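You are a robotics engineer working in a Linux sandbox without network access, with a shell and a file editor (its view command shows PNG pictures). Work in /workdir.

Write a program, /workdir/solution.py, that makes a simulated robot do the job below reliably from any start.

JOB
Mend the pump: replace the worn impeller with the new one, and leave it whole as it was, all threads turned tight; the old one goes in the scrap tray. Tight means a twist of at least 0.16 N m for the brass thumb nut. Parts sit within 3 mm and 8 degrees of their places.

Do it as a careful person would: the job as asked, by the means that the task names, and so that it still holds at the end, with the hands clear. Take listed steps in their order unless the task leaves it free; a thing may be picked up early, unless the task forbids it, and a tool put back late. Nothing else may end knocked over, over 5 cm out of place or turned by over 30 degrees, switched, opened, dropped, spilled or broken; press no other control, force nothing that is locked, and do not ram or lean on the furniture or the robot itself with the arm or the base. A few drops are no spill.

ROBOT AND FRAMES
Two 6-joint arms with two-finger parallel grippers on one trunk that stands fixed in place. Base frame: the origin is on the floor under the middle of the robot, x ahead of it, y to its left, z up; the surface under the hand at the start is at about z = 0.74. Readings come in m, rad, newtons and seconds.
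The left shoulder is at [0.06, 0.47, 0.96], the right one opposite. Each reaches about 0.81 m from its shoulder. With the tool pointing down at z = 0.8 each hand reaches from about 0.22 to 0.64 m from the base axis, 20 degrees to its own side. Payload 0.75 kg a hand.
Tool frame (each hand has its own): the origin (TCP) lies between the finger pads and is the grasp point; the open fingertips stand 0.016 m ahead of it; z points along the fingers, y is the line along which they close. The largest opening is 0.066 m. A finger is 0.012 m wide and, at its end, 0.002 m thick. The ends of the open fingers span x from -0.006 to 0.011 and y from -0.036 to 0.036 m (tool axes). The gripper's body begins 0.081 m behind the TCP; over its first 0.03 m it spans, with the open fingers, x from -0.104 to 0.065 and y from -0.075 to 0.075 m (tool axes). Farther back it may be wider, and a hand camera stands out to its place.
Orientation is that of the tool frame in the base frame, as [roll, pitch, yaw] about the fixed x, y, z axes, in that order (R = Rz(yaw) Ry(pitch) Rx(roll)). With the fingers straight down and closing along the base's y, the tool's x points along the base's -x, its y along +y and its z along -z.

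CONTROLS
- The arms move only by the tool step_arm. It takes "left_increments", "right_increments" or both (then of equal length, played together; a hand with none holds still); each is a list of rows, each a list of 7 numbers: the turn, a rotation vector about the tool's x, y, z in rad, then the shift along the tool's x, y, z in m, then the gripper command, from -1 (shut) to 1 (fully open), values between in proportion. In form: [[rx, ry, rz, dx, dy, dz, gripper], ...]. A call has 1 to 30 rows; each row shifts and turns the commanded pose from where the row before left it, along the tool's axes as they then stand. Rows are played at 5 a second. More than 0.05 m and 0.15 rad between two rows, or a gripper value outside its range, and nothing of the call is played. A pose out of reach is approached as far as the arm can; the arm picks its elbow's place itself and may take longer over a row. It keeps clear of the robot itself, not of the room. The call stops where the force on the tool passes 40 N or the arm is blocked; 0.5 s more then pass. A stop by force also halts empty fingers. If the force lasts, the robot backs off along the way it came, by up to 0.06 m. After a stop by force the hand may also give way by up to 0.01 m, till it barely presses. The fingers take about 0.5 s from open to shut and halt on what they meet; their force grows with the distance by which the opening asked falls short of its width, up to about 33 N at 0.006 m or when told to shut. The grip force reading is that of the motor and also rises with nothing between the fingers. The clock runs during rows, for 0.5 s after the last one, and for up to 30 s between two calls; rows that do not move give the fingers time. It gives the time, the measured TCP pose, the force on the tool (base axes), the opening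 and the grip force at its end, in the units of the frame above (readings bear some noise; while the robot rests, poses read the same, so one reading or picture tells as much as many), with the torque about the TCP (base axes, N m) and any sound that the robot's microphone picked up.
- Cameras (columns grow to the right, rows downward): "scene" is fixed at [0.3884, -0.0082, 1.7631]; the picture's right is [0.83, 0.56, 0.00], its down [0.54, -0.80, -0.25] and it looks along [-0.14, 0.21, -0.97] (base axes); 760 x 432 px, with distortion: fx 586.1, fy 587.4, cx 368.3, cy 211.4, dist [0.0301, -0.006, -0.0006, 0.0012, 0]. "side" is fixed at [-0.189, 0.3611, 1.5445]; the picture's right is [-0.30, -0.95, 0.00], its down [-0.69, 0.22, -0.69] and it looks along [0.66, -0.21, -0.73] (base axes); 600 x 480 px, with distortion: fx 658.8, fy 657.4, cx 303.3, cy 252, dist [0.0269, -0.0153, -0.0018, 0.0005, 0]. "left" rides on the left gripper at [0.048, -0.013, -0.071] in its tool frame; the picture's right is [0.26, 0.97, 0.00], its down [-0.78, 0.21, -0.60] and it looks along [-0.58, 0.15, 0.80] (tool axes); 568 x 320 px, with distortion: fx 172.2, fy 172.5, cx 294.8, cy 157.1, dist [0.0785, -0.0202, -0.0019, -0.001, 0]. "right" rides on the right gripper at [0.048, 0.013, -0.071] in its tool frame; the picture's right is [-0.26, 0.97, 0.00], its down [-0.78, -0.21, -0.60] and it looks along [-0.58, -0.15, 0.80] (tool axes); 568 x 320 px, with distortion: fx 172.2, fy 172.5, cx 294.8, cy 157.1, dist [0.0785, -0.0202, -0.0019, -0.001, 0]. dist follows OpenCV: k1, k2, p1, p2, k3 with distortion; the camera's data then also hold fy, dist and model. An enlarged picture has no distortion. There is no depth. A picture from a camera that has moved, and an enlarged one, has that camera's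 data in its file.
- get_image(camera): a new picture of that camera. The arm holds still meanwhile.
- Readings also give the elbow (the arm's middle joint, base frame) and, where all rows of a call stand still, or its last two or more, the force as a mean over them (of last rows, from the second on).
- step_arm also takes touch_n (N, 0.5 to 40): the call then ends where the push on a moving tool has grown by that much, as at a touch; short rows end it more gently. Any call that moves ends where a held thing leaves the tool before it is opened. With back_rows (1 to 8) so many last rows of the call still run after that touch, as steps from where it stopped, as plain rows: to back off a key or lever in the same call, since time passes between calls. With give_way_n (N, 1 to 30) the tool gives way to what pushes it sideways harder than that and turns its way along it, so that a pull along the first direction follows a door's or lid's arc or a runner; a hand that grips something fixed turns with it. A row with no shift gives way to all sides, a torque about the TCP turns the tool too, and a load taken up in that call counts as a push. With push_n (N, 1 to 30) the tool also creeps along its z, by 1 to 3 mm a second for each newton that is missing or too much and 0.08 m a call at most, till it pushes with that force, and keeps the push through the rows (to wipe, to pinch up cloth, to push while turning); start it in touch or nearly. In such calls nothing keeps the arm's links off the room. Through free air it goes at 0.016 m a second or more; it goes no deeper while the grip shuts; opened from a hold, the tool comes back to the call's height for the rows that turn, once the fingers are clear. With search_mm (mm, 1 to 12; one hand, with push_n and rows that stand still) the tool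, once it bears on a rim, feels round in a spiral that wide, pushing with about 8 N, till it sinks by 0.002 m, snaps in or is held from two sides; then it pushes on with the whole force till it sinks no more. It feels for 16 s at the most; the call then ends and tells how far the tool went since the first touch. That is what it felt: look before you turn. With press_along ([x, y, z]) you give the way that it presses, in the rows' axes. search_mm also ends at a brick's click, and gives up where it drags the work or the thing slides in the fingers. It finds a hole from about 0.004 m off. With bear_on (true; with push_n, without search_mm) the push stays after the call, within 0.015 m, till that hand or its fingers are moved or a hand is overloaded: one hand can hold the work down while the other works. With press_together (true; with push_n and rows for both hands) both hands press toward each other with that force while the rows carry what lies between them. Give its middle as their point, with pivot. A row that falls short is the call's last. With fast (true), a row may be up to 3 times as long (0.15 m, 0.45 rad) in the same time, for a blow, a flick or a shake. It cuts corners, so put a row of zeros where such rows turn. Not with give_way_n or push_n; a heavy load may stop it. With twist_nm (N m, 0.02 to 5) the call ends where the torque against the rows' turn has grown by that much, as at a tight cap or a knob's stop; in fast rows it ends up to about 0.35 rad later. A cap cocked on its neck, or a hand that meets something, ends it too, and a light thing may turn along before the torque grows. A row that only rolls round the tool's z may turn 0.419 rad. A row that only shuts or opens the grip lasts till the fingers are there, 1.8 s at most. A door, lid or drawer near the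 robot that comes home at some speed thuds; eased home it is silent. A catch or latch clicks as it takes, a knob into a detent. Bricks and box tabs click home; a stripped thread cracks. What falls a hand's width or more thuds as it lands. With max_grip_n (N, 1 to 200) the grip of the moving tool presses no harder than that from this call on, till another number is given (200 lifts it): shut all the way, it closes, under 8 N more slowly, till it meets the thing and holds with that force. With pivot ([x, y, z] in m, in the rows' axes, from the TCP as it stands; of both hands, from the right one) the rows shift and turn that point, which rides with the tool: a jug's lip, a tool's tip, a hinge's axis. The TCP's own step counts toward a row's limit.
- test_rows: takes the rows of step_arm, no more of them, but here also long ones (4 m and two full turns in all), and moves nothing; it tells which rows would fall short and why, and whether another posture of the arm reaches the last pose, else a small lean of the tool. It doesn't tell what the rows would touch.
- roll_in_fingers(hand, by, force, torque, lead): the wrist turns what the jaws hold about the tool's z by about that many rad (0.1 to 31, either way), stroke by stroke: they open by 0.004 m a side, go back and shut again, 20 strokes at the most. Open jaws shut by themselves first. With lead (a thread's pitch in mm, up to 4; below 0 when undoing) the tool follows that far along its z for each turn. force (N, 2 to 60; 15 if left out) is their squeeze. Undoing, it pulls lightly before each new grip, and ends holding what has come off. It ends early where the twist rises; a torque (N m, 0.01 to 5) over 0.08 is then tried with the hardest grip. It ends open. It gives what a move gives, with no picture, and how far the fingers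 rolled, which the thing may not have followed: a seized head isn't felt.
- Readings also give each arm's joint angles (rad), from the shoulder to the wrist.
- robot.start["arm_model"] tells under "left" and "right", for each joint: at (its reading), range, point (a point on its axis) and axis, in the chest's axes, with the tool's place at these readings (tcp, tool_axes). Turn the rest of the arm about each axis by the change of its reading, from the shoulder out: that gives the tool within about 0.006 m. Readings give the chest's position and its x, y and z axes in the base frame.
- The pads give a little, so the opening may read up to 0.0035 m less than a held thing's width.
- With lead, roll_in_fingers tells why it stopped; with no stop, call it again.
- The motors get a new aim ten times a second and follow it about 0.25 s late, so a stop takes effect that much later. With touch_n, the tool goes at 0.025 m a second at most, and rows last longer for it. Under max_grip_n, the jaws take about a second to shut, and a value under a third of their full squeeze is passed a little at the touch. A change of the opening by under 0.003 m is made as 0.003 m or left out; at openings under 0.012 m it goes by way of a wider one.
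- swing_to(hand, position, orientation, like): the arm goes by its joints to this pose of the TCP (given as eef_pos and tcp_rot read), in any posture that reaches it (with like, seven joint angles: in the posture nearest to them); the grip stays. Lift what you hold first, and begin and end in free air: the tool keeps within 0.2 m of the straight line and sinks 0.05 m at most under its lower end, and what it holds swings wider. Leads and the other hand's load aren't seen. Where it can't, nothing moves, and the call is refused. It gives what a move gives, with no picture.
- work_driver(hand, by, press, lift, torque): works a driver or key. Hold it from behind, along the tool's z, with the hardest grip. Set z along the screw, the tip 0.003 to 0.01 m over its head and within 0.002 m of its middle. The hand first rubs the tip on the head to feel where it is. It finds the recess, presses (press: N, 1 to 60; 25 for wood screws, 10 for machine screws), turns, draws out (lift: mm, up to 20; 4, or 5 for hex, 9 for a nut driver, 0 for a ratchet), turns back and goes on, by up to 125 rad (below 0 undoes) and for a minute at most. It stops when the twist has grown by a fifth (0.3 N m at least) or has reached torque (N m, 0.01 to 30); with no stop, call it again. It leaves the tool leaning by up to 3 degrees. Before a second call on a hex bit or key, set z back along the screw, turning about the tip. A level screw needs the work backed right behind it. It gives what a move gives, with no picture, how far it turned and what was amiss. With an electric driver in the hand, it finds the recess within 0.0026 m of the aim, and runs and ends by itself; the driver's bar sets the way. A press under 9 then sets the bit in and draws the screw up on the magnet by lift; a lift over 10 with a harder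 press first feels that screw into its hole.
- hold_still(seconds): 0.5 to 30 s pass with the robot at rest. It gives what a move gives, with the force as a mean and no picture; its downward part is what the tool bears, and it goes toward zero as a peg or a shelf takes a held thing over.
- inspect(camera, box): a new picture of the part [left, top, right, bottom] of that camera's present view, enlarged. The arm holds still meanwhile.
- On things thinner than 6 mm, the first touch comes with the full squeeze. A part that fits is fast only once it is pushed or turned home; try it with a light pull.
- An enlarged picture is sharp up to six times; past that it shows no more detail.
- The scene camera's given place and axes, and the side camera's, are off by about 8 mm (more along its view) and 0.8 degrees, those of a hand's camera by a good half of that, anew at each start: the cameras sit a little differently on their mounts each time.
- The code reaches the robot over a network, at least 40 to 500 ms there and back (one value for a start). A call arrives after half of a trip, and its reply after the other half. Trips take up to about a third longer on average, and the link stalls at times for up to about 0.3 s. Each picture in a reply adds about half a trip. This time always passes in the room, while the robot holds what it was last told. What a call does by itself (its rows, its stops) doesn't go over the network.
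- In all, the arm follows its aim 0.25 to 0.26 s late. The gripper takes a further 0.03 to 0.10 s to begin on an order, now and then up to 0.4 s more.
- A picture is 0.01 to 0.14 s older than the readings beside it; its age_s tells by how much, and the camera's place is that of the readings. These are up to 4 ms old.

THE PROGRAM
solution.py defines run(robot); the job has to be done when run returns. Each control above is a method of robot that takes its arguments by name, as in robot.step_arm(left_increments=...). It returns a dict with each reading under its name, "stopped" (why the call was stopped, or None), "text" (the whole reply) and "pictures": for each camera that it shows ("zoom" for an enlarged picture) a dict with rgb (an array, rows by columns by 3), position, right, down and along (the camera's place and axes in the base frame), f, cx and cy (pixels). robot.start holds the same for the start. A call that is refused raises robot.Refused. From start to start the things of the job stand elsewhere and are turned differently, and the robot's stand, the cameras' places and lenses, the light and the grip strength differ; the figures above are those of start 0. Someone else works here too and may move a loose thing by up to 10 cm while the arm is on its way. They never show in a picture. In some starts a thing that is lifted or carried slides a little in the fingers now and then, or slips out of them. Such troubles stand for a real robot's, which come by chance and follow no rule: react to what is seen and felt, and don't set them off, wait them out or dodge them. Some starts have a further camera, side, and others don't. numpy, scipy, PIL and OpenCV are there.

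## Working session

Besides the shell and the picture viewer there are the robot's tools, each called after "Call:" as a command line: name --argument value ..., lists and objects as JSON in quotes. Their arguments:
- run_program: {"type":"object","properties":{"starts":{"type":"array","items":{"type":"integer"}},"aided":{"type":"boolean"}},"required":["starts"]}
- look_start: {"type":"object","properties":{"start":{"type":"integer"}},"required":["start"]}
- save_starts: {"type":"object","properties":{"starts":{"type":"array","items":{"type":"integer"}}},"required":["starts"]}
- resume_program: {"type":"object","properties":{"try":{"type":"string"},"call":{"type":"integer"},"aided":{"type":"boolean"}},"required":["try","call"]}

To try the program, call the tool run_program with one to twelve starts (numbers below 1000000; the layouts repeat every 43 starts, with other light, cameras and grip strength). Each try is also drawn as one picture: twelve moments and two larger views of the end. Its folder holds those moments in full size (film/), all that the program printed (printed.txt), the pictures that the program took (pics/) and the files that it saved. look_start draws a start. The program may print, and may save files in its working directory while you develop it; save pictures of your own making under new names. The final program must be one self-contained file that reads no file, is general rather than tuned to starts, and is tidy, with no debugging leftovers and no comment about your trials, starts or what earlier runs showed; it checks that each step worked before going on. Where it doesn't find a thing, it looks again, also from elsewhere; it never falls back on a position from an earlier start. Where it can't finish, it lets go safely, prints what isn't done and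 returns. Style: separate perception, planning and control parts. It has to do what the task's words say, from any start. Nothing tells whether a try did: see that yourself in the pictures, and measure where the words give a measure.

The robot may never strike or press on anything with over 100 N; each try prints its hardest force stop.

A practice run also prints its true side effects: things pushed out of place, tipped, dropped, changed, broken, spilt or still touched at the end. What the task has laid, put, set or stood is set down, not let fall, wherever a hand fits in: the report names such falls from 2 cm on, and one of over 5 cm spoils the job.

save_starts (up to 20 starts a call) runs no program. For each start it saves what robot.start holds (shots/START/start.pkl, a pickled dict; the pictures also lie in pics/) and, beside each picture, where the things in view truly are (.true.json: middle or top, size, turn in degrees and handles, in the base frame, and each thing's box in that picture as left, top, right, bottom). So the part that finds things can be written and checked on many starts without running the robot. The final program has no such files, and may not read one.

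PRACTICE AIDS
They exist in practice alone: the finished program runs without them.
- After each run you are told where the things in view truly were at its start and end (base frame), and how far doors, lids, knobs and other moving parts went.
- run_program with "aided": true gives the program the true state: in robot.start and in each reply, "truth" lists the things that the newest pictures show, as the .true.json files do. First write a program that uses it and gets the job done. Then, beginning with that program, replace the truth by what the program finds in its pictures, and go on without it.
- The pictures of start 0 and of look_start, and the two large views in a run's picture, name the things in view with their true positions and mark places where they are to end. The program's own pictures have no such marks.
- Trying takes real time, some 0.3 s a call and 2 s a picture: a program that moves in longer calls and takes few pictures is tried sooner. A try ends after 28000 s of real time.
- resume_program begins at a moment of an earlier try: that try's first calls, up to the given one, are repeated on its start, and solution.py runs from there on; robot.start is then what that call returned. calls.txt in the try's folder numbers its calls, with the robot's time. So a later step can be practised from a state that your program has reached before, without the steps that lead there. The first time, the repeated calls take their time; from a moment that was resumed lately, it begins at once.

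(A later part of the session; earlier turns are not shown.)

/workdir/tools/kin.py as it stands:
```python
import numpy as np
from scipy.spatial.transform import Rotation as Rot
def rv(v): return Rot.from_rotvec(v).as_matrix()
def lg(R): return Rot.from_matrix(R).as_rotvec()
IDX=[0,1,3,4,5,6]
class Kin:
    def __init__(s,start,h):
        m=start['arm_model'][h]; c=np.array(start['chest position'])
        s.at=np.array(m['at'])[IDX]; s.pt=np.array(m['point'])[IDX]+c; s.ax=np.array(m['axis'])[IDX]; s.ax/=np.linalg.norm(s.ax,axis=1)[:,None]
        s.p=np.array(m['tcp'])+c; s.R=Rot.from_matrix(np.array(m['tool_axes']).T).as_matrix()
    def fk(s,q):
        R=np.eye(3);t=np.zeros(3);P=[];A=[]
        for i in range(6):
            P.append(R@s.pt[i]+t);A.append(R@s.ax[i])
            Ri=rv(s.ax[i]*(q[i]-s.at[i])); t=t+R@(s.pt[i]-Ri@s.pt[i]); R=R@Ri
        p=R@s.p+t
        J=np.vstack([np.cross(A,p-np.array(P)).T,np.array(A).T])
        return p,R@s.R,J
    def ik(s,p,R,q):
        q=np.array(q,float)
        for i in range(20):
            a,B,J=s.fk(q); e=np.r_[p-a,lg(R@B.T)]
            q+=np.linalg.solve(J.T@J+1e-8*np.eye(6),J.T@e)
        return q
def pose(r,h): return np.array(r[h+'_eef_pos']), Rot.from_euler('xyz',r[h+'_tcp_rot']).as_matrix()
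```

```bash
cd /workdir && ls -la . src tools runs && cat src/geom.py src/kin.py src/parts.py
```

```text
.:
total 60
drwxr-xr-x  9 agent agent  4096 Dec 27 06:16 .
drwxr-xr-x 22 root  root   4096 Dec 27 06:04 ..
drwxr-xr-x  2 agent agent  4096 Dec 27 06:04 pics
drwxr-xr-x  7 agent agent  4096 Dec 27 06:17 runs
drwxr-xr-x 62 agent agent  4096 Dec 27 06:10 shots
-rw-r--r--  1 agent agent 18544 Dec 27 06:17 solution.py
drwxr-xr-x  2 agent agent  4096 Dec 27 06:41 src
drwxr-xr-x  3 agent agent  4096 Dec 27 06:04 start0
drwxr-xr-x  2 agent agent  4096 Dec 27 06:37 tmp
drwxr-xr-x  2 agent agent  4096 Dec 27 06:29 tools

runs:
total 28
drwxr-xr-x 7 agent agent 4096 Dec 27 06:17 .
drwxr-xr-x 9 agent agent 4096 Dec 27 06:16 ..
drwxr-xr-x 4 agent agent 4096 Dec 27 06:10 004_start9
drwxr-xr-x 4 agent agent 4096 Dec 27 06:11 005_start7
drwxr-xr-x 4 agent agent 4096 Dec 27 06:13 006_start7
drwxr-xr-x 4 agent agent 4096 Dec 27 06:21 007_start20
drwxr-xr-x 4 agent agent 4096 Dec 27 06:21 007_start7

src:
total 36
drwxr-xr-x 2 agent agent  4096 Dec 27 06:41 .
drwxr-xr-x 9 agent agent  4096 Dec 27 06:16 ..
-rw-r--r-- 1 agent agent 11740 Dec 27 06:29 fit.py
-rw-r--r-- 1 agent agent  1969 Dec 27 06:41 geom.py
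-rw-r--r-- 1 agent agent  4727 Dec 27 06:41 kin.py
-rw-r--r-- 1 agent agent  3391 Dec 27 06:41 parts.py

tools:
total 36
drwxr-xr-x 2 agent agent 4096 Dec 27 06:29 .
drwxr-xr-x 9 agent agent 4096 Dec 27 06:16 ..
-rw-r--r-- 1 agent agent 2047 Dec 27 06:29 bundle.py
-rw-r--r-- 1 agent agent 3055 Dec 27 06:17 explib.py
-rw-r--r-- 1 agent agent 1164 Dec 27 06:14 kin.py
-rwxr-xr-x 1 agent agent  173 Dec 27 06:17 mkexp.sh
-rw-r--r-- 1 agent agent  779 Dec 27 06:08 mont.py
-rw-r--r-- 1 agent agent  494 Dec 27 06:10 truth.py
-rw-r--r-- 1 agent agent  850 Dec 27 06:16 vis.py
import cv2
import numpy as np
from scipy.optimize import least_squares
from scipy.spatial import ConvexHull
from scipy.spatial.transform import Rotation

# ---------------------------------------------------------------------------
# Geometry. A pose is a 4 x 4 matrix, a twist is [shift, rotation vector].
# ---------------------------------------------------------------------------

MM = 1e-3
DEG = np.pi / 180
UP = np.array([0.0, 0.0, 1.0])


def rot(vector):
    return cv2.Rodrigues(np.asarray(vector, float))[0]


def rot_z(angle):
    return rot([0.0, 0.0, angle])


def rot_vector(matrix):
    return Rotation.from_matrix(matrix).as_rotvec()


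def pose_of(position=(0, 0, 0), rotation=None):
    pose = np.eye(4)
    pose[:3, 3] = position
    if rotation is not None:
        pose[:3, :3] = rotation
    return pose


def inverse(pose):
    return pose_of(-pose[:3, :3].T @ pose[:3, 3], pose[:3, :3].T)


def apply(pose, points):
    return np.asarray(points, float) @ pose[:3, :3].T + pose[:3, 3]


def shifted(pose, shift):
    """The pose moved along the axes of its parent frame."""
    return pose_of(shift) @ pose


def nudged(pose, twist):
    """The pose moved by a twist about its own origin, along its parent's axes."""
    return pose_of(pose[:3, 3] + twist[:3], rot(twist[3:]) @ pose[:3, :3])


def twist_between(start, end):
    return np.r_[end[:3, 3] - start[:3, 3], rot_vector(end[:3, :3] @ start[:3, :3].T)]


def yaw_of(pose):
    return np.arctan2(pose[1, 0] - pose[0, 1], pose[0, 0] + pose[1, 1])


def tilt_of(pose):
    return np.arccos(np.clip(pose[2, 2], -1, 1))


def wrap(angle, period=2 * np.pi):
    return (angle + period / 2) % period - period / 2


def polar(radius, angle, height=0.0):
    return np.array([radius * np.cos(angle), radius * np.sin(angle), height])


def length(vector):
    return float(np.linalg.norm(vector))


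def unit(vectors):
    return vectors / (np.linalg.norm(vectors, axis=-1, keepdims=True) + 1e-12)
from geom import *

# ---------------------------------------------------------------------------
# Planning: the arm's kinematics and their calibration
# ---------------------------------------------------------------------------

MOVING_JOINTS = [0, 1, 3, 4, 5, 6]


class Chain:
    """The arm as its motors report it: waist, shoulder, elbow and a spherical wrist."""

    def __init__(self, start, side):
        model = start["arm_model"][side]
        points = np.array(model["point"])[MOVING_JOINTS]
        at = np.array(model["at"])[MOVING_JOINTS]
        self.limits = np.array(model["range"])[MOVING_JOINTS]
        self.shoulder = points[1] + np.round(start["chest position"], 3)
        upper, fore = points[2] - points[1], points[4] - points[2]
        self.upper, self.fore, self.hand = length(upper), length(fore), length(model["tcp"] - points[4])
        self.crank = at[2] - np.arccos(unit(upper) @ unit(fore))
        mirror = np.sign(model["axis"][0][2])
        self.signs = np.array([mirror, 1, 1, mirror, 1, mirror])

    def links(self, joints):
        """The elbow, the wrist and the tool's pose."""
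        waist, shoulder, elbow, roll, pitch, spin = joints * self.signs
        heading = rot_z(waist)
        elbow_at = self.shoulder + heading @ rot([0, shoulder + self.crank, 0]) @ UP * self.upper
        forearm = heading @ rot([0, shoulder + elbow, 0])
        wrist_at = elbow_at + forearm[:, 2] * self.fore
        axes = forearm @ rot_z(roll) @ rot([0, pitch, 0]) @ rot_z(spin)
        return elbow_at, wrist_at, pose_of(wrist_at + axes[:, 2] * self.hand, axes)

    def forward(self, joints):
        return self.links(joints)[2]

    def inverse(self, pose):
        """Joint angles with the elbow up; a pose out of reach gives the stretched arm."""
        wrist = pose[:3, 3] - pose[:3, 2] * self.hand - self.shoulder
        waist = np.arctan2(wrist[1], wrist[0])
        cosine = (wrist @ wrist - self.upper ** 2 - self.fore ** 2) / (2 * self.upper * self.fore)
        bend = np.arccos(np.clip(cosine, -1, 1))
        raised = np.arctan2(self.fore * np.sin(bend), self.upper + self.fore * np.cos(bend))
        shoulder = np.arctan2(np.hypot(wrist[0], wrist[1]), wrist[2]) - raised - self.crank
        elbow = bend + self.crank
        rest = (rot_z(waist) @ rot([0, shoulder + elbow, 0])).T @ pose[:3, :3]
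        roll, pitch = np.arctan2(rest[1, 2], rest[0, 2]), np.arccos(np.clip(rest[2, 2], -1, 1))
        return np.array([waist, shoulder, elbow, roll, pitch, np.arctan2(rest[2, 1], -rest[2, 0])]) * self.signs


class Calibration:
    """Where the tool truly is: offsets of the joints, of the arm's stand and of the camera on the hand."""

    JOINT_DOUBT = np.array([0.02, 0.02, 0.02, 0.06, 0.05, 0.03])
    STAND_DOUBT = np.array([0.012, 0.012, 0.006, 0.01, 0.01, 0.02])
    SIGHT_NOISE = np.array([0.25 * MM] * 3 + [0.12 * DEG] * 3)

    def __init__(self, chain, mount):
        self.chain = chain
        self.first_mount, self.mount_doubt = mount, np.array([4 * MM] * 3 + [0.5 * DEG] * 3)
        self.sightings = []
        self.set_values(np.zeros(18))

    def set_values(self, values):
        self.values = values
        self.offsets = values[:6]
        self.stand = nudged(pose_of(self.chain.shoulder), values[6:12]) @ pose_of(-self.chain.shoulder)
        self.mount = nudged(self.first_mount, values[12:])

    def set_mount(self, mount):
        self.first_mount, self.mount_doubt = mount, np.array([0.15 * MM] * 3 + [0.12 * DEG] * 3)
        self.set_values(np.r_[self.values[:12], np.zeros(6)])

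    def tool(self, joints):
        return self.stand @ self.chain.forward(joints + self.offsets)

    def camera(self, joints):
        return self.tool(joints) @ self.mount

    def joints(self, pose):
        return self.chain.inverse(inverse(self.stand) @ pose) - self.offsets

    def add_sighting(self, joints, landmark, seen, information):
        """The landmark, whose true pose is known, was seen at a pose in the camera's frame."""
        spread = np.linalg.inv(information) + np.diag(self.SIGHT_NOISE ** 2)
        self.sightings.append((joints, landmark, seen, np.linalg.cholesky(np.linalg.inv(spread)).T))
        self.solve()

    def misfit(self, values):
        self.set_values(values)
        misses = [weight @ twist_between(landmark, self.camera(joints) @ seen)
                  for joints, landmark, seen, weight in self.sightings]
        softened = [miss / (1 + miss @ miss / 36) ** 0.25 for miss in misses]
        return np.concatenate(softened + [values / np.r_[self.JOINT_DOUBT, self.STAND_DOUBT, self.mount_doubt]])

    def solve(self):
        self.set_values(least_squares(self.misfit, self.values, x_scale=1e-3, max_nfev=30).x)
from fit import *

# ---------------------------------------------------------------------------
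# Perception: the parts. Each stands on its own origin with z up; the pump's
# origin is the middle of its flange's top face, with the spout toward -x.
# ---------------------------------------------------------------------------

FLANGE_HEIGHT = 104 * MM
STUDS = [polar(52 * MM, angle * DEG) for angle in (0, 115, -115)]
EAR_HEIGHT = 8 * MM
NUT_HEIGHT = 33 * MM
COVER_HEIGHT = 56 * MM


def mm(*values):
    return np.array(values, float) * MM


def nut_shape():
    nut = Shape()
    nut.ring(11.6 * MM, NUT_HEIGHT, tag="head")
    nut.ring(3 * MM, NUT_HEIGHT, tag="bore")
    nut.ring(11.6 * MM, 21.1 * MM, tag="neck")
    nut.ring(6.7 * MM, 0, tag="foot")
    nut.rod(mm(0, 0, 0), mm(0, 0, 21), 6.7 * MM, "shank")
    nut.drum(mm((11.6, 21.1), (11.6, 33)))
    nut.drum(mm((6.7, 0), (6.7, 22)))
    return nut


def cover_shape():
    cover = Shape()
    dome = mm((39.9, 0), (39.95, 19.9), (36, 26), (16, 29))
    for radius, height in dome[:3]:
        cover.ring(radius, height, tag="dome")
    cover.drum(dome)
    cover.ring(11.3 * MM, COVER_HEIGHT, tag="inlet")
    cover.ring(16.1 * MM, 55 * MM, tag="inlet")
    cover.drum(mm((16.1, 20), (16.1, 55), (15, 56)))
    for stud in STUDS:
        cover.ring(10.4 * MM, EAR_HEIGHT, stud, "ear")
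        cover.ring(10.4 * MM, 0, stud, "ear")
        cover.drum(mm((10.4, 0), (10.4, 8)), stud)
        cover.solid(mm(*[(x, y, z) for x in (36, 48) for y in (-7, 7) for z in (0, 8)]) @ rot_z(np.arctan2(stud[1], stud[0])).T)
    angles = np.linspace(0, 2 * np.pi, 48, endpoint=False)
    mouth = mm(*[(-72, 8.65 * np.cos(a), 12.2 + 8.65 * np.sin(a)) for a in angles])
    cover.curve(mouth, np.roll(mouth, 1, axis=0) - np.roll(mouth, -1, axis=0), "spout")
    cover.rod(mm(-41, 0, 12.2), mm(-72, 0, 12.2), 8.65 * MM, "spout")
    cover.solid(np.vstack([mouth[::2], mouth[::2] * [0, 1, 1]]))
    return cover


def body_shape():
    body = Shape()
    body.ring(62.9 * MM, -1.1 * MM, tag="flange")
    body.ring(62.9 * MM, -10.2 * MM, tag="flange")
    body.drum(mm((62, 0), (62.9, -1.1), (62.9, -10.2)))
    body.drum(mm((48, -10), (48, -100)))
    body.block(mm(-68, -27, -75), mm(0, 27, -28))
    body.polygon(mm((64.8, 64.8, -99.5), (-64.8, 64.8, -99.5), (-64.8, -64.8, -99.5), (64.8, -64.8, -99.5)), "plate")
    return body


def finger_shape(opening):
    """Both fingers in the tool's frame."""
    fingers = Shape()
    for side in (-1, 1):
        def at(*corners):
            return (mm(*corners) + [0, opening / 2, 0]) * [1, side, 1]
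        tip_near, tip_far, heel, back_tip, back = at((8.3, 0, 15.8), (-1.23, 0, 15.8), (-10.36, 2.45, -10),
                                                     (8.82, 2.76, 14), (14.76, 15.19, -15))
        fingers.line(tip_near, tip_far, "tip")
        fingers.line(tip_far, heel, "tip")
        fingers.line(back_tip, back, "tip")
        fingers.solid(at((8.4, 0, 15.8), (-1.23, 0, 15.8), (8.4, 1.9, 15.8), (-1.23, 1.9, 15.8),
                         (19.4, 5, -37.5), (19.4, 24.8, -37.5), (-20, 5, -37.5), (-20, 24.8, -37.5)))
        fingers.solid(at(*[(x, y, z) for y in (5.5, 32) for x, z in
                           ((19, -36), (27, -40), (32.5, -48), (32.5, -56), (26, -62), (-27, -62), (-20, -36))]))
    return fingers


NUT, COVER, BODY = nut_shape(), cover_shape(), body_shape()
```

```bash
cd /workdir && cat src/fit.py && cat tools/explib.py tools/mkexp.sh tools/truth.py tools/vis.py tools/mont.py
```

```text
from geom import *

# ---------------------------------------------------------------------------
# Perception: fitting the edges of a known shape to pictures
# ---------------------------------------------------------------------------


class Shape:
    """A rigid thing: the edges that show in a picture and the solids that hide them."""

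    STEP = 1.0 * MM

    def __init__(self):
        self.points = np.zeros((0, 3))
        self.tangents = np.zeros((0, 3))
        self.tags = np.zeros(0, object)
        self.rods = []
        self.solids = []

    def curve(self, points, tangents, tag=""):
        self.points = np.vstack([self.points, points])
        self.tangents = np.vstack([self.tangents, unit(np.asarray(tangents))])
        self.tags = np.r_[self.tags, [tag] * len(points)]

    def ring(self, radius, height, centre=(0, 0), tag=""):
        angles = np.linspace(0, 2 * np.pi, max(24, int(2 * np.pi * radius / self.STEP)), endpoint=False)
        c, s = np.cos(angles), np.sin(angles)
        self.curve(np.c_[centre[0] + radius * c, centre[1] + radius * s, height + 0 * c], np.c_[-s, c, 0 * c], tag)

    def line(self, start, end, tag=""):
        start, end = np.asarray(start, float), np.asarray(end, float)
        count = max(6, int(length(end - start) / self.STEP))
        share = (np.arange(count)[:, None] + 1) / (count + 1)
        self.curve(start + share * (end - start), np.tile(end - start, (count, 1)), tag)

    def polygon(self, corners, tag=""):
        for start, end in zip(corners, np.roll(corners, -1, axis=0)):
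            self.line(start, end, tag)

    def rod(self, start, end, radius, tag=""):
        """A cylinder's two outlines, which depend on where it is seen from."""
        self.rods.append((np.asarray(start, float), np.asarray(end, float), radius, tag))

    def solid(self, corners):
        planes = ConvexHull(np.asarray(corners, float)).equations
        self.solids.append(np.unique(planes.round(7), axis=0))

    def drum(self, profile, centre=(0, 0)):
        """A convex solid of revolution, given as (radius, height) pairs."""
        angles = np.linspace(0, 2 * np.pi, 24, endpoint=False)
        self.solid([polar(r, a, h) + [centre[0], centre[1], 0] for r, h in profile for a in angles])

    def block(self, low, high):
        self.solid([[x, y, z] for x in (low[0], high[0]) for y in (low[1], high[1]) for z in (low[2], high[2])])

    def joined(self, other, pose=np.eye(4), edges=True):
        """A new shape: this one with another standing at a pose in its frame."""
        both = Shape()
        both.points, both.tangents, both.tags, both.rods = self.points, self.tangents, self.tags, list(self.rods)
        both.solids = self.solids + [planes @ inverse(pose) for planes in other.solids]
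        if edges:
            both.points = np.vstack([self.points, apply(pose, other.points)])
            both.tangents = np.vstack([self.tangents, other.tangents @ pose[:3, :3].T])
            both.tags = np.r_[self.tags, other.tags]
            both.rods += [(apply(pose, a), apply(pose, b), r, tag) for a, b, r, tag in other.rods]
        return both

    def edges_from(self, eye):
        """Points, tangents and tags of all edges as seen from a point, hidden or not."""
        outlines = Shape()
        for start, end, radius, tag in self.rods:
            axis = unit(end - start)
            across = (eye - start) - ((eye - start) @ axis) * axis
            if length(across) > 1.5 * radius:
                cosine = radius / length(across)
                for side in (-1, 1):
                    out = cosine * unit(across) + side * np.sqrt(1 - cosine ** 2) * np.cross(axis, unit(across))
                    outlines.line(start + radius * out, end + radius * out, tag)
        return (np.vstack([self.points, outlines.points]), np.vstack([self.tangents, outlines.tangents]),
                np.r_[self.tags, outlines.tags])

    def hides(self, eye, points, margin=-0.15 * MM):
        """Which of the points are hidden from the eye by the solids, grown by a margin."""
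        hidden = np.zeros(len(points), bool)
        for planes in self.solids:
            outside = planes[:, :3] @ eye + planes[:, 3] - margin
            slope = (points - eye) @ planes[:, :3].T
            share = -outside / np.where(np.abs(slope) < 1e-12, 1e-12, slope)
            enter = np.where(slope < 0, share, 0).max(axis=1)
            leave = np.where(slope >= 0, share, 1).min(axis=1)
            hidden |= enter < np.minimum(leave, 1)
        return hidden


class View:
    """One picture with its lens, and the camera's pose in whatever frame the caller works in."""

    def __init__(self, picture, pose=None):
        self.rgb = np.ascontiguousarray(picture["rgb"], np.uint8)
        self.height, self.width = self.rgb.shape[:2]
        self.focal = np.array([picture["f"], picture.get("fy", picture["f"])])
        self.centre = np.array([picture["cx"], picture["cy"]]) + PIXEL_OFFSET
        self.dist = np.asarray(picture.get("dist", np.zeros(5)), float)
        axes = np.column_stack([picture["right"], picture["down"], picture["along"]])
        self.given_pose = pose_of(picture["position"], Rotation.from_matrix(axes).as_matrix())
        self.pose = self.given_pose if pose is None else pose
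        self.lab = cv2.cvtColor(self.rgb.astype(np.float32) / 255, cv2.COLOR_RGB2Lab)
        self.smooth = cv2.GaussianBlur(self.lab, (0, 0), 0.8)

    def project(self, points):
        """Pixels of points given in the view's working frame; far off the picture if behind the lens."""
        local = apply(inverse(self.pose), points)
        flat = local[..., :2] / np.maximum(local[..., 2:], 1e-4)
        if self.dist.any():
            k1, k2, p1, p2 = self.dist[:4]
            x, y = flat[..., 0], flat[..., 1]
            r2 = np.minimum(x * x + y * y, 3.5)
            gain = 1 + k1 * r2 + k2 * r2 * r2
            flat = np.stack([x * gain + 2 * p1 * x * y + p2 * (r2 + 2 * x * x),
                             y * gain + p1 * (r2 + 2 * y * y) + 2 * p2 * x * y], axis=-1)
        return flat * self.focal + self.centre

    def rays(self, pixels):
        flat = (np.asarray(pixels, float).reshape(-1, 2) - self.centre) / self.focal
        if self.dist.any():
            flat = cv2.undistortPoints(flat[:, None], np.eye(3), self.dist)[:, 0]
        return unit(np.c_[flat, np.ones(len(flat))]) @ self.pose[:3, :3].T

    def on_level(self, pixels, height):
        """Where the rays through these pixels meet a horizontal plane."""
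        rays, eye = self.rays(pixels), self.pose[:3, 3]
        return eye + rays * ((height - eye[2]) / np.minimum(rays[:, 2], -1e-6))[:, None]

    def inside(self, pixels, border=0):
        return np.all((pixels >= border) & (pixels <= [self.width - 1 - border, self.height - 1 - border]), axis=-1)

    def sample(self, image, pixels):
        pixels = np.asarray(pixels, np.float32)
        return cv2.remap(image, pixels[..., 0], pixels[..., 1], cv2.INTER_LINEAR, borderMode=cv2.BORDER_REPLICATE)


PIXEL_OFFSET = 0.0


class EdgeSearch:
    """The visible edge points of a shape in one view, each with the picture's edges found across it."""

    CANDIDATES = 4

    def __init__(self, view, shape, pose, others, reach):
        self.view = view
        eye = apply(inverse(pose), view.pose[:3, 3])
        points, tangents, tags = shape.edges_from(eye)
        pixels = view.project(apply(pose, points))
        keep = view.inside(pixels, 3)
        keep[keep] = ~shape.hides(eye, points[keep])
        for other, other_pose, margin in others:
            into = inverse(other_pose)
            keep[keep] = ~other.hides(apply(into, view.pose[:3, 3]), apply(into @ pose, points[keep]), margin)
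        self.kept = keep
        self.points, self.tags, self.pixels = points[keep], tags[keep], pixels[keep]
        along = unit(view.project(apply(pose, self.points + 1e-4 * tangents[keep])) - self.pixels)
        self.normals = along[:, ::-1] * [-1, 1]
        self.offsets = self.strengths = np.zeros((0, self.CANDIDATES))
        if len(self.points):
            self.find_edges(along, int(np.ceil(reach)) + 2)

    def find_edges(self, along, reach):
        steps = np.arange(-reach, reach + 1.0)
        lines = self.pixels[:, None] + steps[None, :, None] * self.normals[:, None]
        profile = np.mean([self.view.sample(self.view.smooth, lines + side * along[:, None])
                           for side in (-1.5, 0, 1.5)], axis=0)
        slope = np.linalg.norm(profile[:, 2:] - profile[:, :-2], axis=2) / 2
        slope /= 0.5 + np.minimum(profile[:, 1:-1, 0], 60) / 100
        before, middle, after = slope[:, :-2], slope[:, 1:-1], slope[:, 2:]
        peaks = np.where((middle >= before) & (middle > after), middle, 0)
        fine = steps[2:-2] + 0.5 * (before - after) / np.minimum(before - 2 * middle + after, -1e-6)
        best = np.argsort(-peaks, axis=1)[:, :self.CANDIDATES]
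        peaks = np.take_along_axis(peaks, best, axis=1)
        self.offsets = np.take_along_axis(fine, best, axis=1)
        self.strengths = peaks ** 4 / (peaks ** 4 + 0.9 ** 4) * (0.6 + 0.4 * peaks / (peaks + 3))

    def travel(self, pose):
        """How far each point lies across its edge at this pose, in pixels from where the search was made."""
        return np.sum((self.view.project(apply(pose, self.points)) - self.pixels) * self.normals, axis=1)

    def match(self, pose, spread):
        """For each point the miss to the edges near it and how much that counts."""
        misses = self.offsets - self.travel(pose)[:, None]
        weights = self.strengths * np.exp(-0.5 * np.minimum((misses / spread) ** 2, 50))
        total = weights.sum(axis=1)
        return (weights * misses).sum(axis=1) / (total + 1e-9), total / (total + 0.15), weights.max(axis=1)

    def jacobian(self, pose):
        here = self.travel(pose)
        return np.column_stack([(self.travel(nudged(pose, 1e-6 * step)) - here) / 1e-6 for step in np.eye(6)])


class Fit:
    """A shape's pose as found in pictures; support is the share of its visible edges that were seen."""

    def __init__(self, pose, information, searches):
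        self.pose, self.information, self.searches = pose, information, searches
        self.hits = np.concatenate([s.match(pose, 1.5)[2] for s in searches])
        self.tags = np.concatenate([s.tags for s in searches])
        self.count = len(self.hits)
        self.support = float(self.hits.sum() / max(self.count, 1))

    def support_of(self, *tags):
        hits = self.hits[np.isin(self.tags, tags)]
        return float(hits.mean()) if len(hits) > 5 else np.nan


def fit_shape(views, shape, guess, doubt, others=(), reach=12.0, prior=None):
    """Pull a shape onto the edges of the views. doubt: the guess's standard error as a twist."""
    prior = guess if prior is None else prior
    stiffness = np.diag(1 / np.asarray(doubt, float) ** 2)
    pose, information = guess, stiffness
    spread = max(reach / 2, 1.0)
    while True:
        searches = [EdgeSearch(view, shape, pose, others, 2 * spread + 2) for view in views]
        jacobians = [search.jacobian(pose) for search in searches]
        for _ in range(6):
            information, pull = stiffness.copy(), stiffness @ twist_between(pose, prior)
            for search, jacobian in zip(searches, jacobians):
                miss, weight, _ = search.match(pose, spread)
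                weighted = jacobian.T * (weight / (4 * spread ** 2))
                information += weighted @ jacobian
                pull += weighted @ miss
            pose = nudged(pose, np.linalg.solve(information, pull))
        if spread <= 1.0:
            return Fit(pose, information, searches)
        spread = max(spread / 1.7, 1.0)
import pickle
LOG=[]
IDX=[0,1,3,4,5,6]
def rpose(r,h): return pose_of(r[h+'_eef_pos'], Rotation.from_euler('xyz',r[h+'_tcp_rot']).as_matrix())
def down(yaw,lean=0): return rot_z(yaw)@rot([0,-lean,0])@np.diag([-1.,1,-1])
class Kin:
    def __init__(s,start,h):
        m=start['arm_model'][h]; c=np.array([0,0,.96])
        s.at=np.array(m['at'])[IDX]; s.pt=np.array(m['point'])[IDX]+c; s.ax=unit(np.array(m['axis'])[IDX]); s.range=np.array(m['range'])[IDX]
        s.T=pose_of(np.array(m['tcp'])+c,Rotation.from_matrix(np.array(m['tool_axes']).T).as_matrix())
    def fk(s,q):
        R=np.eye(3);t=np.zeros(3);P=[];A=[]
        for i in range(6):
            P.append(R@s.pt[i]+t);A.append(R@s.ax[i])
            Ri=rot(s.ax[i]*(q[i]-s.at[i])); t=t+R@(s.pt[i]-Ri@s.pt[i]); R=R@Ri
        T=pose_of(t,R)@s.T
        return T,np.vstack([np.cross(A,T[:3,3]-np.array(P)).T,np.array(A).T])
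    def ik(s,T,q):
        q=np.array(q,float)
        for i in range(60):
            A,J=s.fk(q); e=twist_between(A,T)
            d=np.linalg.solve(J.T@J+1e-6*np.eye(6),J.T@e); q+=d*min(1,.3/(np.abs(d).max()+1e-9))
            if length(e)<1e-7: q[5]=wrap(q[5]); return q
class A:
    def __init__(s,robot,h):
        s.robot=robot; s.h=h; s.K=Kin(robot.start,h); s.q=np.array(robot.start[h+'_joint angles'])[IDX]; s.g=1; s.r=robot.start
        if 'cmd' in robot.start: s.q=robot.start['cmd']
    def goq(s,q,n=None,tag='',hold=0,**k):
        T0=s.K.fk(s.q)[0];T1=s.K.fk(q)[0]
        n=n or max(1,int(np.ceil(max(length(T1[:3,3]-T0[:3,3])/0.025,np.abs(q-s.q).sum()/0.14))))
        Ts=[s.K.fk(s.q+(q-s.q)*i/n)[0] for i in range(n+1)]
        rows=[]
        for a,b in zip(Ts,Ts[1:]):
            D=inverse(a)@b; rows.append([*map(float,rot_vector(D[:3,:3])),*map(float,D[:3,3]),s.g])
        rows+=[[0]*6+[s.g]]*hold
        for i in range(0,len(rows),30): r=s.robot.step_arm(**{s.h+'_increments':rows[i:i+30]},**k)
        s.q=np.array(q); s.r=r; s.note(tag); return r
    def note(s,tag):
        r=s.r; qm=np.array(r[s.h+'_joint angles'])[IDX]
        print(tag,r['t'],'cmd-q',((s.q-qm)*1e3).round(0),'q',qm,r[s.h+'_ft_force'],r[s.h+'_torque'],r[s.h+'_grip_width'],r['stopped'] or '')
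        LOG.append(dict(kind='go',h=s.h,q=s.q.copy(),r={k:v for k,v in r.items() if k!='truth'},tag=tag))
    def go(s,T,**k): return s.goq(s.K.ik(T,s.q),**k)
    def still(s,t=1.0): s.r=s.robot.hold_still(seconds=t); s.note('still')
    def pic(s,box=None,cam=None,tag=''):
        cam=cam or s.h
        r=s.robot.inspect(camera=cam,box=[int(b) for b in box]) if box is not None else s.robot.get_image(camera=cam)
        p=list(r['pictures'].values())[0]
        LOG.append(dict(kind='pic',cam=cam,box=box,pic=p,r=s.r,h=s.h,q=s.q.copy(),tag=tag,truth=r.get('truth'))); return p
def truth(robot,name): return [t for t in robot.start['truth'] if t['name']==name]
def boxat(view,p,half,W,H):
    c=view.project(np.array(p)); w=half*view.focal[0]/length(view.pose[:3,3]-p); a=W/H
    x0=np.clip(c[0]-w*a,0,W-2*w*a); y0=np.clip(c[1]-w,0,H-2*w); return [x0,y0,x0+2*w*a,y0+2*w]
#!/bin/bash
# mkexp.sh file : geom+fit+explib+file -> solution.py
cd /workdir; cat src/geom.py src/fit.py tools/explib.py $1 | grep -v '^from geom\|^from fit' > solution.py
import json,glob,pickle,numpy as np
def things(s):
    out={}
    for f in sorted(glob.glob(f'/workdir/shots/{s}/pics/*.true.json')):
        for t in json.load(open(f))['things']:
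            k=t['name']
            if 'nut' in k:
                l=out.setdefault('nuts',[])
                if not any(np.allclose(u['centre'],t['centre'],atol=.002) for u in l): l.append(t)
            else: out[k]=t
    return out
def start(s): return pickle.load(open(f'/workdir/shots/{s}/start.pkl','rb'))
import sys,json,cv2,numpy as np,pickle
sys.path[:0]=['/workdir/src','/workdir/tools']
np.set_printoptions(suppress=True,linewidth=200,precision=4)
from mont import mont
def loadpic(path):
    d=json.load(open(path[:-4]+'.json')); d['rgb']=cv2.imread(path)[:,:,::-1]; return d
def draw(view,fits,scale=2,gamma=0.7,k=0):
    from geom import apply
    im=((view.rgb[:,:,::-1]/255.)**gamma*255).astype(np.uint8)
    im=cv2.resize(im,None,fx=scale,fy=scale,interpolation=cv2.INTER_CUBIC)
    for f in fits:
        for s in f.searches:
            if s.view is not view: continue
            px=view.project(apply(f.pose,s.points)); w=s.match(f.pose,1.5)[2]
            for p,ww in zip(px,w):
                x,y=((p+.5)*scale-.5); 
                cv2.circle(im,(int(x*16),int(y*16)),14,(0,255,0) if ww>.3 else (0,0,255),-1,cv2.LINE_AA,4)
    return im
import sys, cv2, numpy as np
def mont(ims, cols, out, scale=1.0, labels=None):
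    ims=[cv2.imread(i) if isinstance(i,str) else i for i in ims]
    ims=[cv2.resize(i,None,fx=scale,fy=scale,interpolation=cv2.INTER_AREA if scale<1 else cv2.INTER_CUBIC) if scale!=1 else i for i in ims]
    h=max(i.shape[0] for i in ims); w=max(i.shape[1] for i in ims)
    rows=(len(ims)+cols-1)//cols
    M=np.zeros((rows*h,cols*w,3),np.uint8)
    for k,i in enumerate(ims):
        r,c=divmod(k,cols); M[r*h:r*h+i.shape[0],c*w:c*w+i.shape[1]]=i
        if labels: cv2.putText(M,str(labels[k]),(c*w+3,r*h+16),0,0.55,(0,255,255),2)
    cv2.imwrite(out,M)
if __name__=='__main__':
    mont(sys.argv[4:],int(sys.argv[2]),sys.argv[1],float(sys.argv[3]),[s.split('/')[-1][:-4] for s in sys.argv[4:]])
```

View /workdir/start0/pics/000_scene.png

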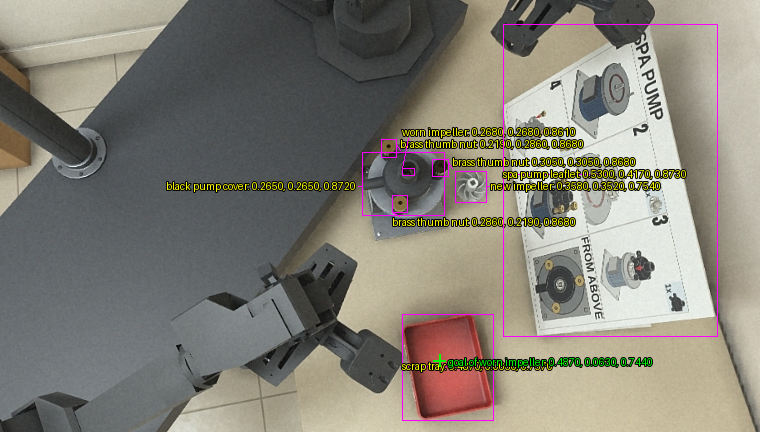

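```bash
cd /workdir && cat shots/7/pics/000_scene.true.json | head -c 3500; echo; ls runs/007_start7 runs/007_start7/pics | head -100; tail -n 45 solution.py
```

```text
{"time_s": 0.0, "things": [{"name": "new impeller", "centre": [0.43, 0.262, 0.754], "size": [0.056, 0.056, 0.028], "yaw": -102.0, "tilt": 0, "foot_top_z": [0.74, 0.768], "box": [314, 130, 337, 153]}, {"name": "black pump cover", "centre": [0.374, 0.1, 0.872], "size": [0.115, 0.134, 0.056], "yaw": -90.0, "tilt": 0, "foot_top_z": [0.844, 0.9], "box": [336, 162, 384, 208]}, {"name": "brass thumb nut", "centre": [0.431, 0.1, 0.868], "size": [0.024, 0.024, 0.033], "yaw": -90.0, "tilt": 0, "foot_top_z": [0.852, 0.885], "box": [374, 153, 385, 167]}, {"name": "brass thumb nut", "centre": [0.357, 0.147, 0.868], "size": [0.024, 0.024, 0.033], "yaw": -90.0, "tilt": 0, "foot_top_z": [0.852, 0.885], "box": [335, 166, 346, 180]}, {"name": "brass thumb nut", "centre": [0.357, 0.053, 0.868], "size": [0.024, 0.024, 0.033], "yaw": -90.0, "tilt": 0, "foot_top_z": [0.852, 0.885], "box": [370, 192, 379, 202]}, {"name": "worn impeller", "centre": [0.379, 0.1, 0.861], "size": [0.056, 0.056, 0.028], "yaw": -90.0, "tilt": 0, "foot_top_z": [0.847, 0.875], "box": [360, 174, 368, 179]}, {"name": "pump scrap", "top": [0.389, -0.2, 0.744], "size": [0.144, 0.114], "yaw": -90.0}, {"name": "scrap tray", "centre": [0.389, -0.2, 0.757], "size": [0.15, 0.12, 0.035], "yaw": -90.0, "tilt": 0, "foot_top_z": [0.74, 0.775], "box": [452, 231, 515, 313]}]}
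runs/007_start7:
calls.txt
film
film.png
log.pkl
pics
printed.txt
solution.py

runs/007_start7/pics:
000_left.json
000_left.png
000_right.json
000_right.png
000_scene.json
000_scene.png
000_side.json
000_side.png
005_zoom.json
005_zoom.png
006_zoom.json
006_zoom.png
007_zoom.json
007_zoom.png
008_zoom.json
008_zoom.png
009_zoom.json
009_zoom.png
010_zoom.json
010_zoom.png
014_left.json
014_left.png
015_zoom.json
015_zoom.png
017_left.json
017_left.png
018_zoom.json
018_zoom.png
020_left.json
020_left.png
021_zoom.json
021_zoom.png
024_left.json
024_left.png
025_zoom.json
025_zoom.png
027_left.json
027_left.png
028_zoom.json
028_zoom.png
030_left.json
030_left.png
031_zoom.json
031_zoom.png
036_right.json
036_right.png
037_zoom.json
037_zoom.png
040_right.json
040_right.png
041_zoom.json
041_zoom.png
043_right.json
043_right.png
044_zoom.json
044_zoom.png
046_right.json
046_right.png
047_zoom.json
047_zoom.png
050_right.json
050_right.png
051_zoom.json
051_zoom.png
053_right.json
053_right.png
054_zoom.json
054_zoom.png
058_zoom.json
058_zoom.png
062_zoom.json
062_zoom.png
065_zoom.json
065_zoom.png
069_zoom.json
069_zoom.png
072_zoom.json
072_zoom.png
076_zoom.json
076_zoom.png
079_zoom.json
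079_zoom.png
081_zoom.json
081_zoom.png
084_zoom.json
084_zoom.png
087_zoom.json
087_zoom.png
091_zoom.json
091_zoom.png
    def note(s,tag):
        r=s.r; qm=np.array(r[s.h+'_joint angles'])[IDX]
        print(tag,r['t'],'cmd-q',((s.q-qm)*1e3).round(0),'q',qm,r[s.h+'_ft_force'],r[s.h+'_torque'],r[s.h+'_grip_width'],r['stopped'] or '')
        LOG.append(dict(kind='go',h=s.h,q=s.q.copy(),r={k:v for k,v in r.items() if k!='truth'},tag=tag))
    def go(s,T,**k): return s.goq(s.K.ik(T,s.q),**k)
    def still(s,t=1.0): s.r=s.robot.hold_still(seconds=t); s.note('still')
    def pic(s,box=None,cam=None,tag=''):
        cam=cam or s.h
        r=s.robot.inspect(camera=cam,box=[int(b) for b in box]) if box is not None else s.robot.get_image(camera=cam)
        p=list(r['pictures'].values())[0]
        LOG.append(dict(kind='pic',cam=cam,box=box,pic=p,r=s.r,h=s.h,q=s.q.copy(),tag=tag,truth=r.get('truth'))); return p
def truth(robot,name): return [t for t in robot.start['truth'] if t['name']==name]
def boxat(view,p,half,W,H):
    c=view.project(np.array(p)); w=half*view.focal[0]/length(view.pose[:3,3]-p); a=W/H
    x0=np.clip(c[0]-w*a,0,W-2*w*a); y0=np.clip(c[1]-w,0,H-2*w); return [x0,y0,x0+2*w*a,y0+2*w]
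def run(robot):
    np.set_printoptions(suppress=True,linewidth=200)
    LOG.append(dict(kind='start',r=robot.start))
    L=A(robot,'left'); R=A(robot,'right')
    R.go(pose_of([0.25,-0.45,1.05],down(0.))); L.go(pose_of([0.25,0.45,1.05],down(0.)))
    c=np.array(truth(robot,'worn impeller')[0]['centre']); imp=np.array(truth(robot,'new impeller')[0]['centre'])
    for cam in('scene','side'):
        v=View(robot.start['pictures'][cam])
        L.pic(boxat(v,c,.075,v.width,v.height),cam,'pump'); L.pic(boxat(v,c-[0,0,.05],.13,v.width,v.height),cam,'pumpall'); L.pic(boxat(v,imp,.045,v.width,v.height),cam,'imp')
    for H,y in((L,.42),(R,-.42)):
        H.go(pose_of([0.36,y,0.86],down(0.)))
        for g in (1,.6,.2,-.2,-.6,-1):
            H.g=g; H.goq(H.q,hold=3); H.pic(tag='fing'); H.pic([180,70,420,205],tag='fingz')
        H.g=1; H.go(pose_of([0.25,y,1.05],down(0.)))
    sh=np.array([.06,.47]); y0=np.arctan2(*(c[:2]-sh)[::-1])
    rng=np.random.default_rng(1); n=0
    while n<30:
        T=pose_of([*(c[:2]+rng.uniform([-.16,-.08],[.05,.2])),rng.uniform(.97,1.08)],rot(rng.normal(size=3)*[.25,.25,0])@down(y0+rng.uniform(-2,2)))
        q=L.K.ik(T,L.q)
        if q is None or (q<L.K.range[:,0]+.1).any() or (q>L.K.range[:,1]-.1).any() or q[2]<.4 or tilt_of(T@np.diag([1,-1,-1,1]))>.6: continue
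        v=View(robot.start['pictures']['left']); v.pose=T@inverse(rpose(robot.start,'left'))@v.given_pose
        px=v.project(c)
        if not(130<px[0]<450 and 45<px[1]<90 or 260<px[0]<340 and 45<px[1]<130): continue
        n+=1; L.goq(q,hold=3); L.pic(boxat(v,c,.09,568,320),tag='cal')
    L.go(pose_of(c+[0,0,.12],down(y0))); L.still(5); q0=L.q.copy()
    for j in range(6):
        for s in [1]*8+[-1]*16+[1]*8:
            L.goq(L.q+np.eye(6)[j]*s*.005,tag='j%d'%j)
        for t in (1,2,4,8): L.still(t)
    pickle.dump(LOG,open('log.pkl','wb'))
```

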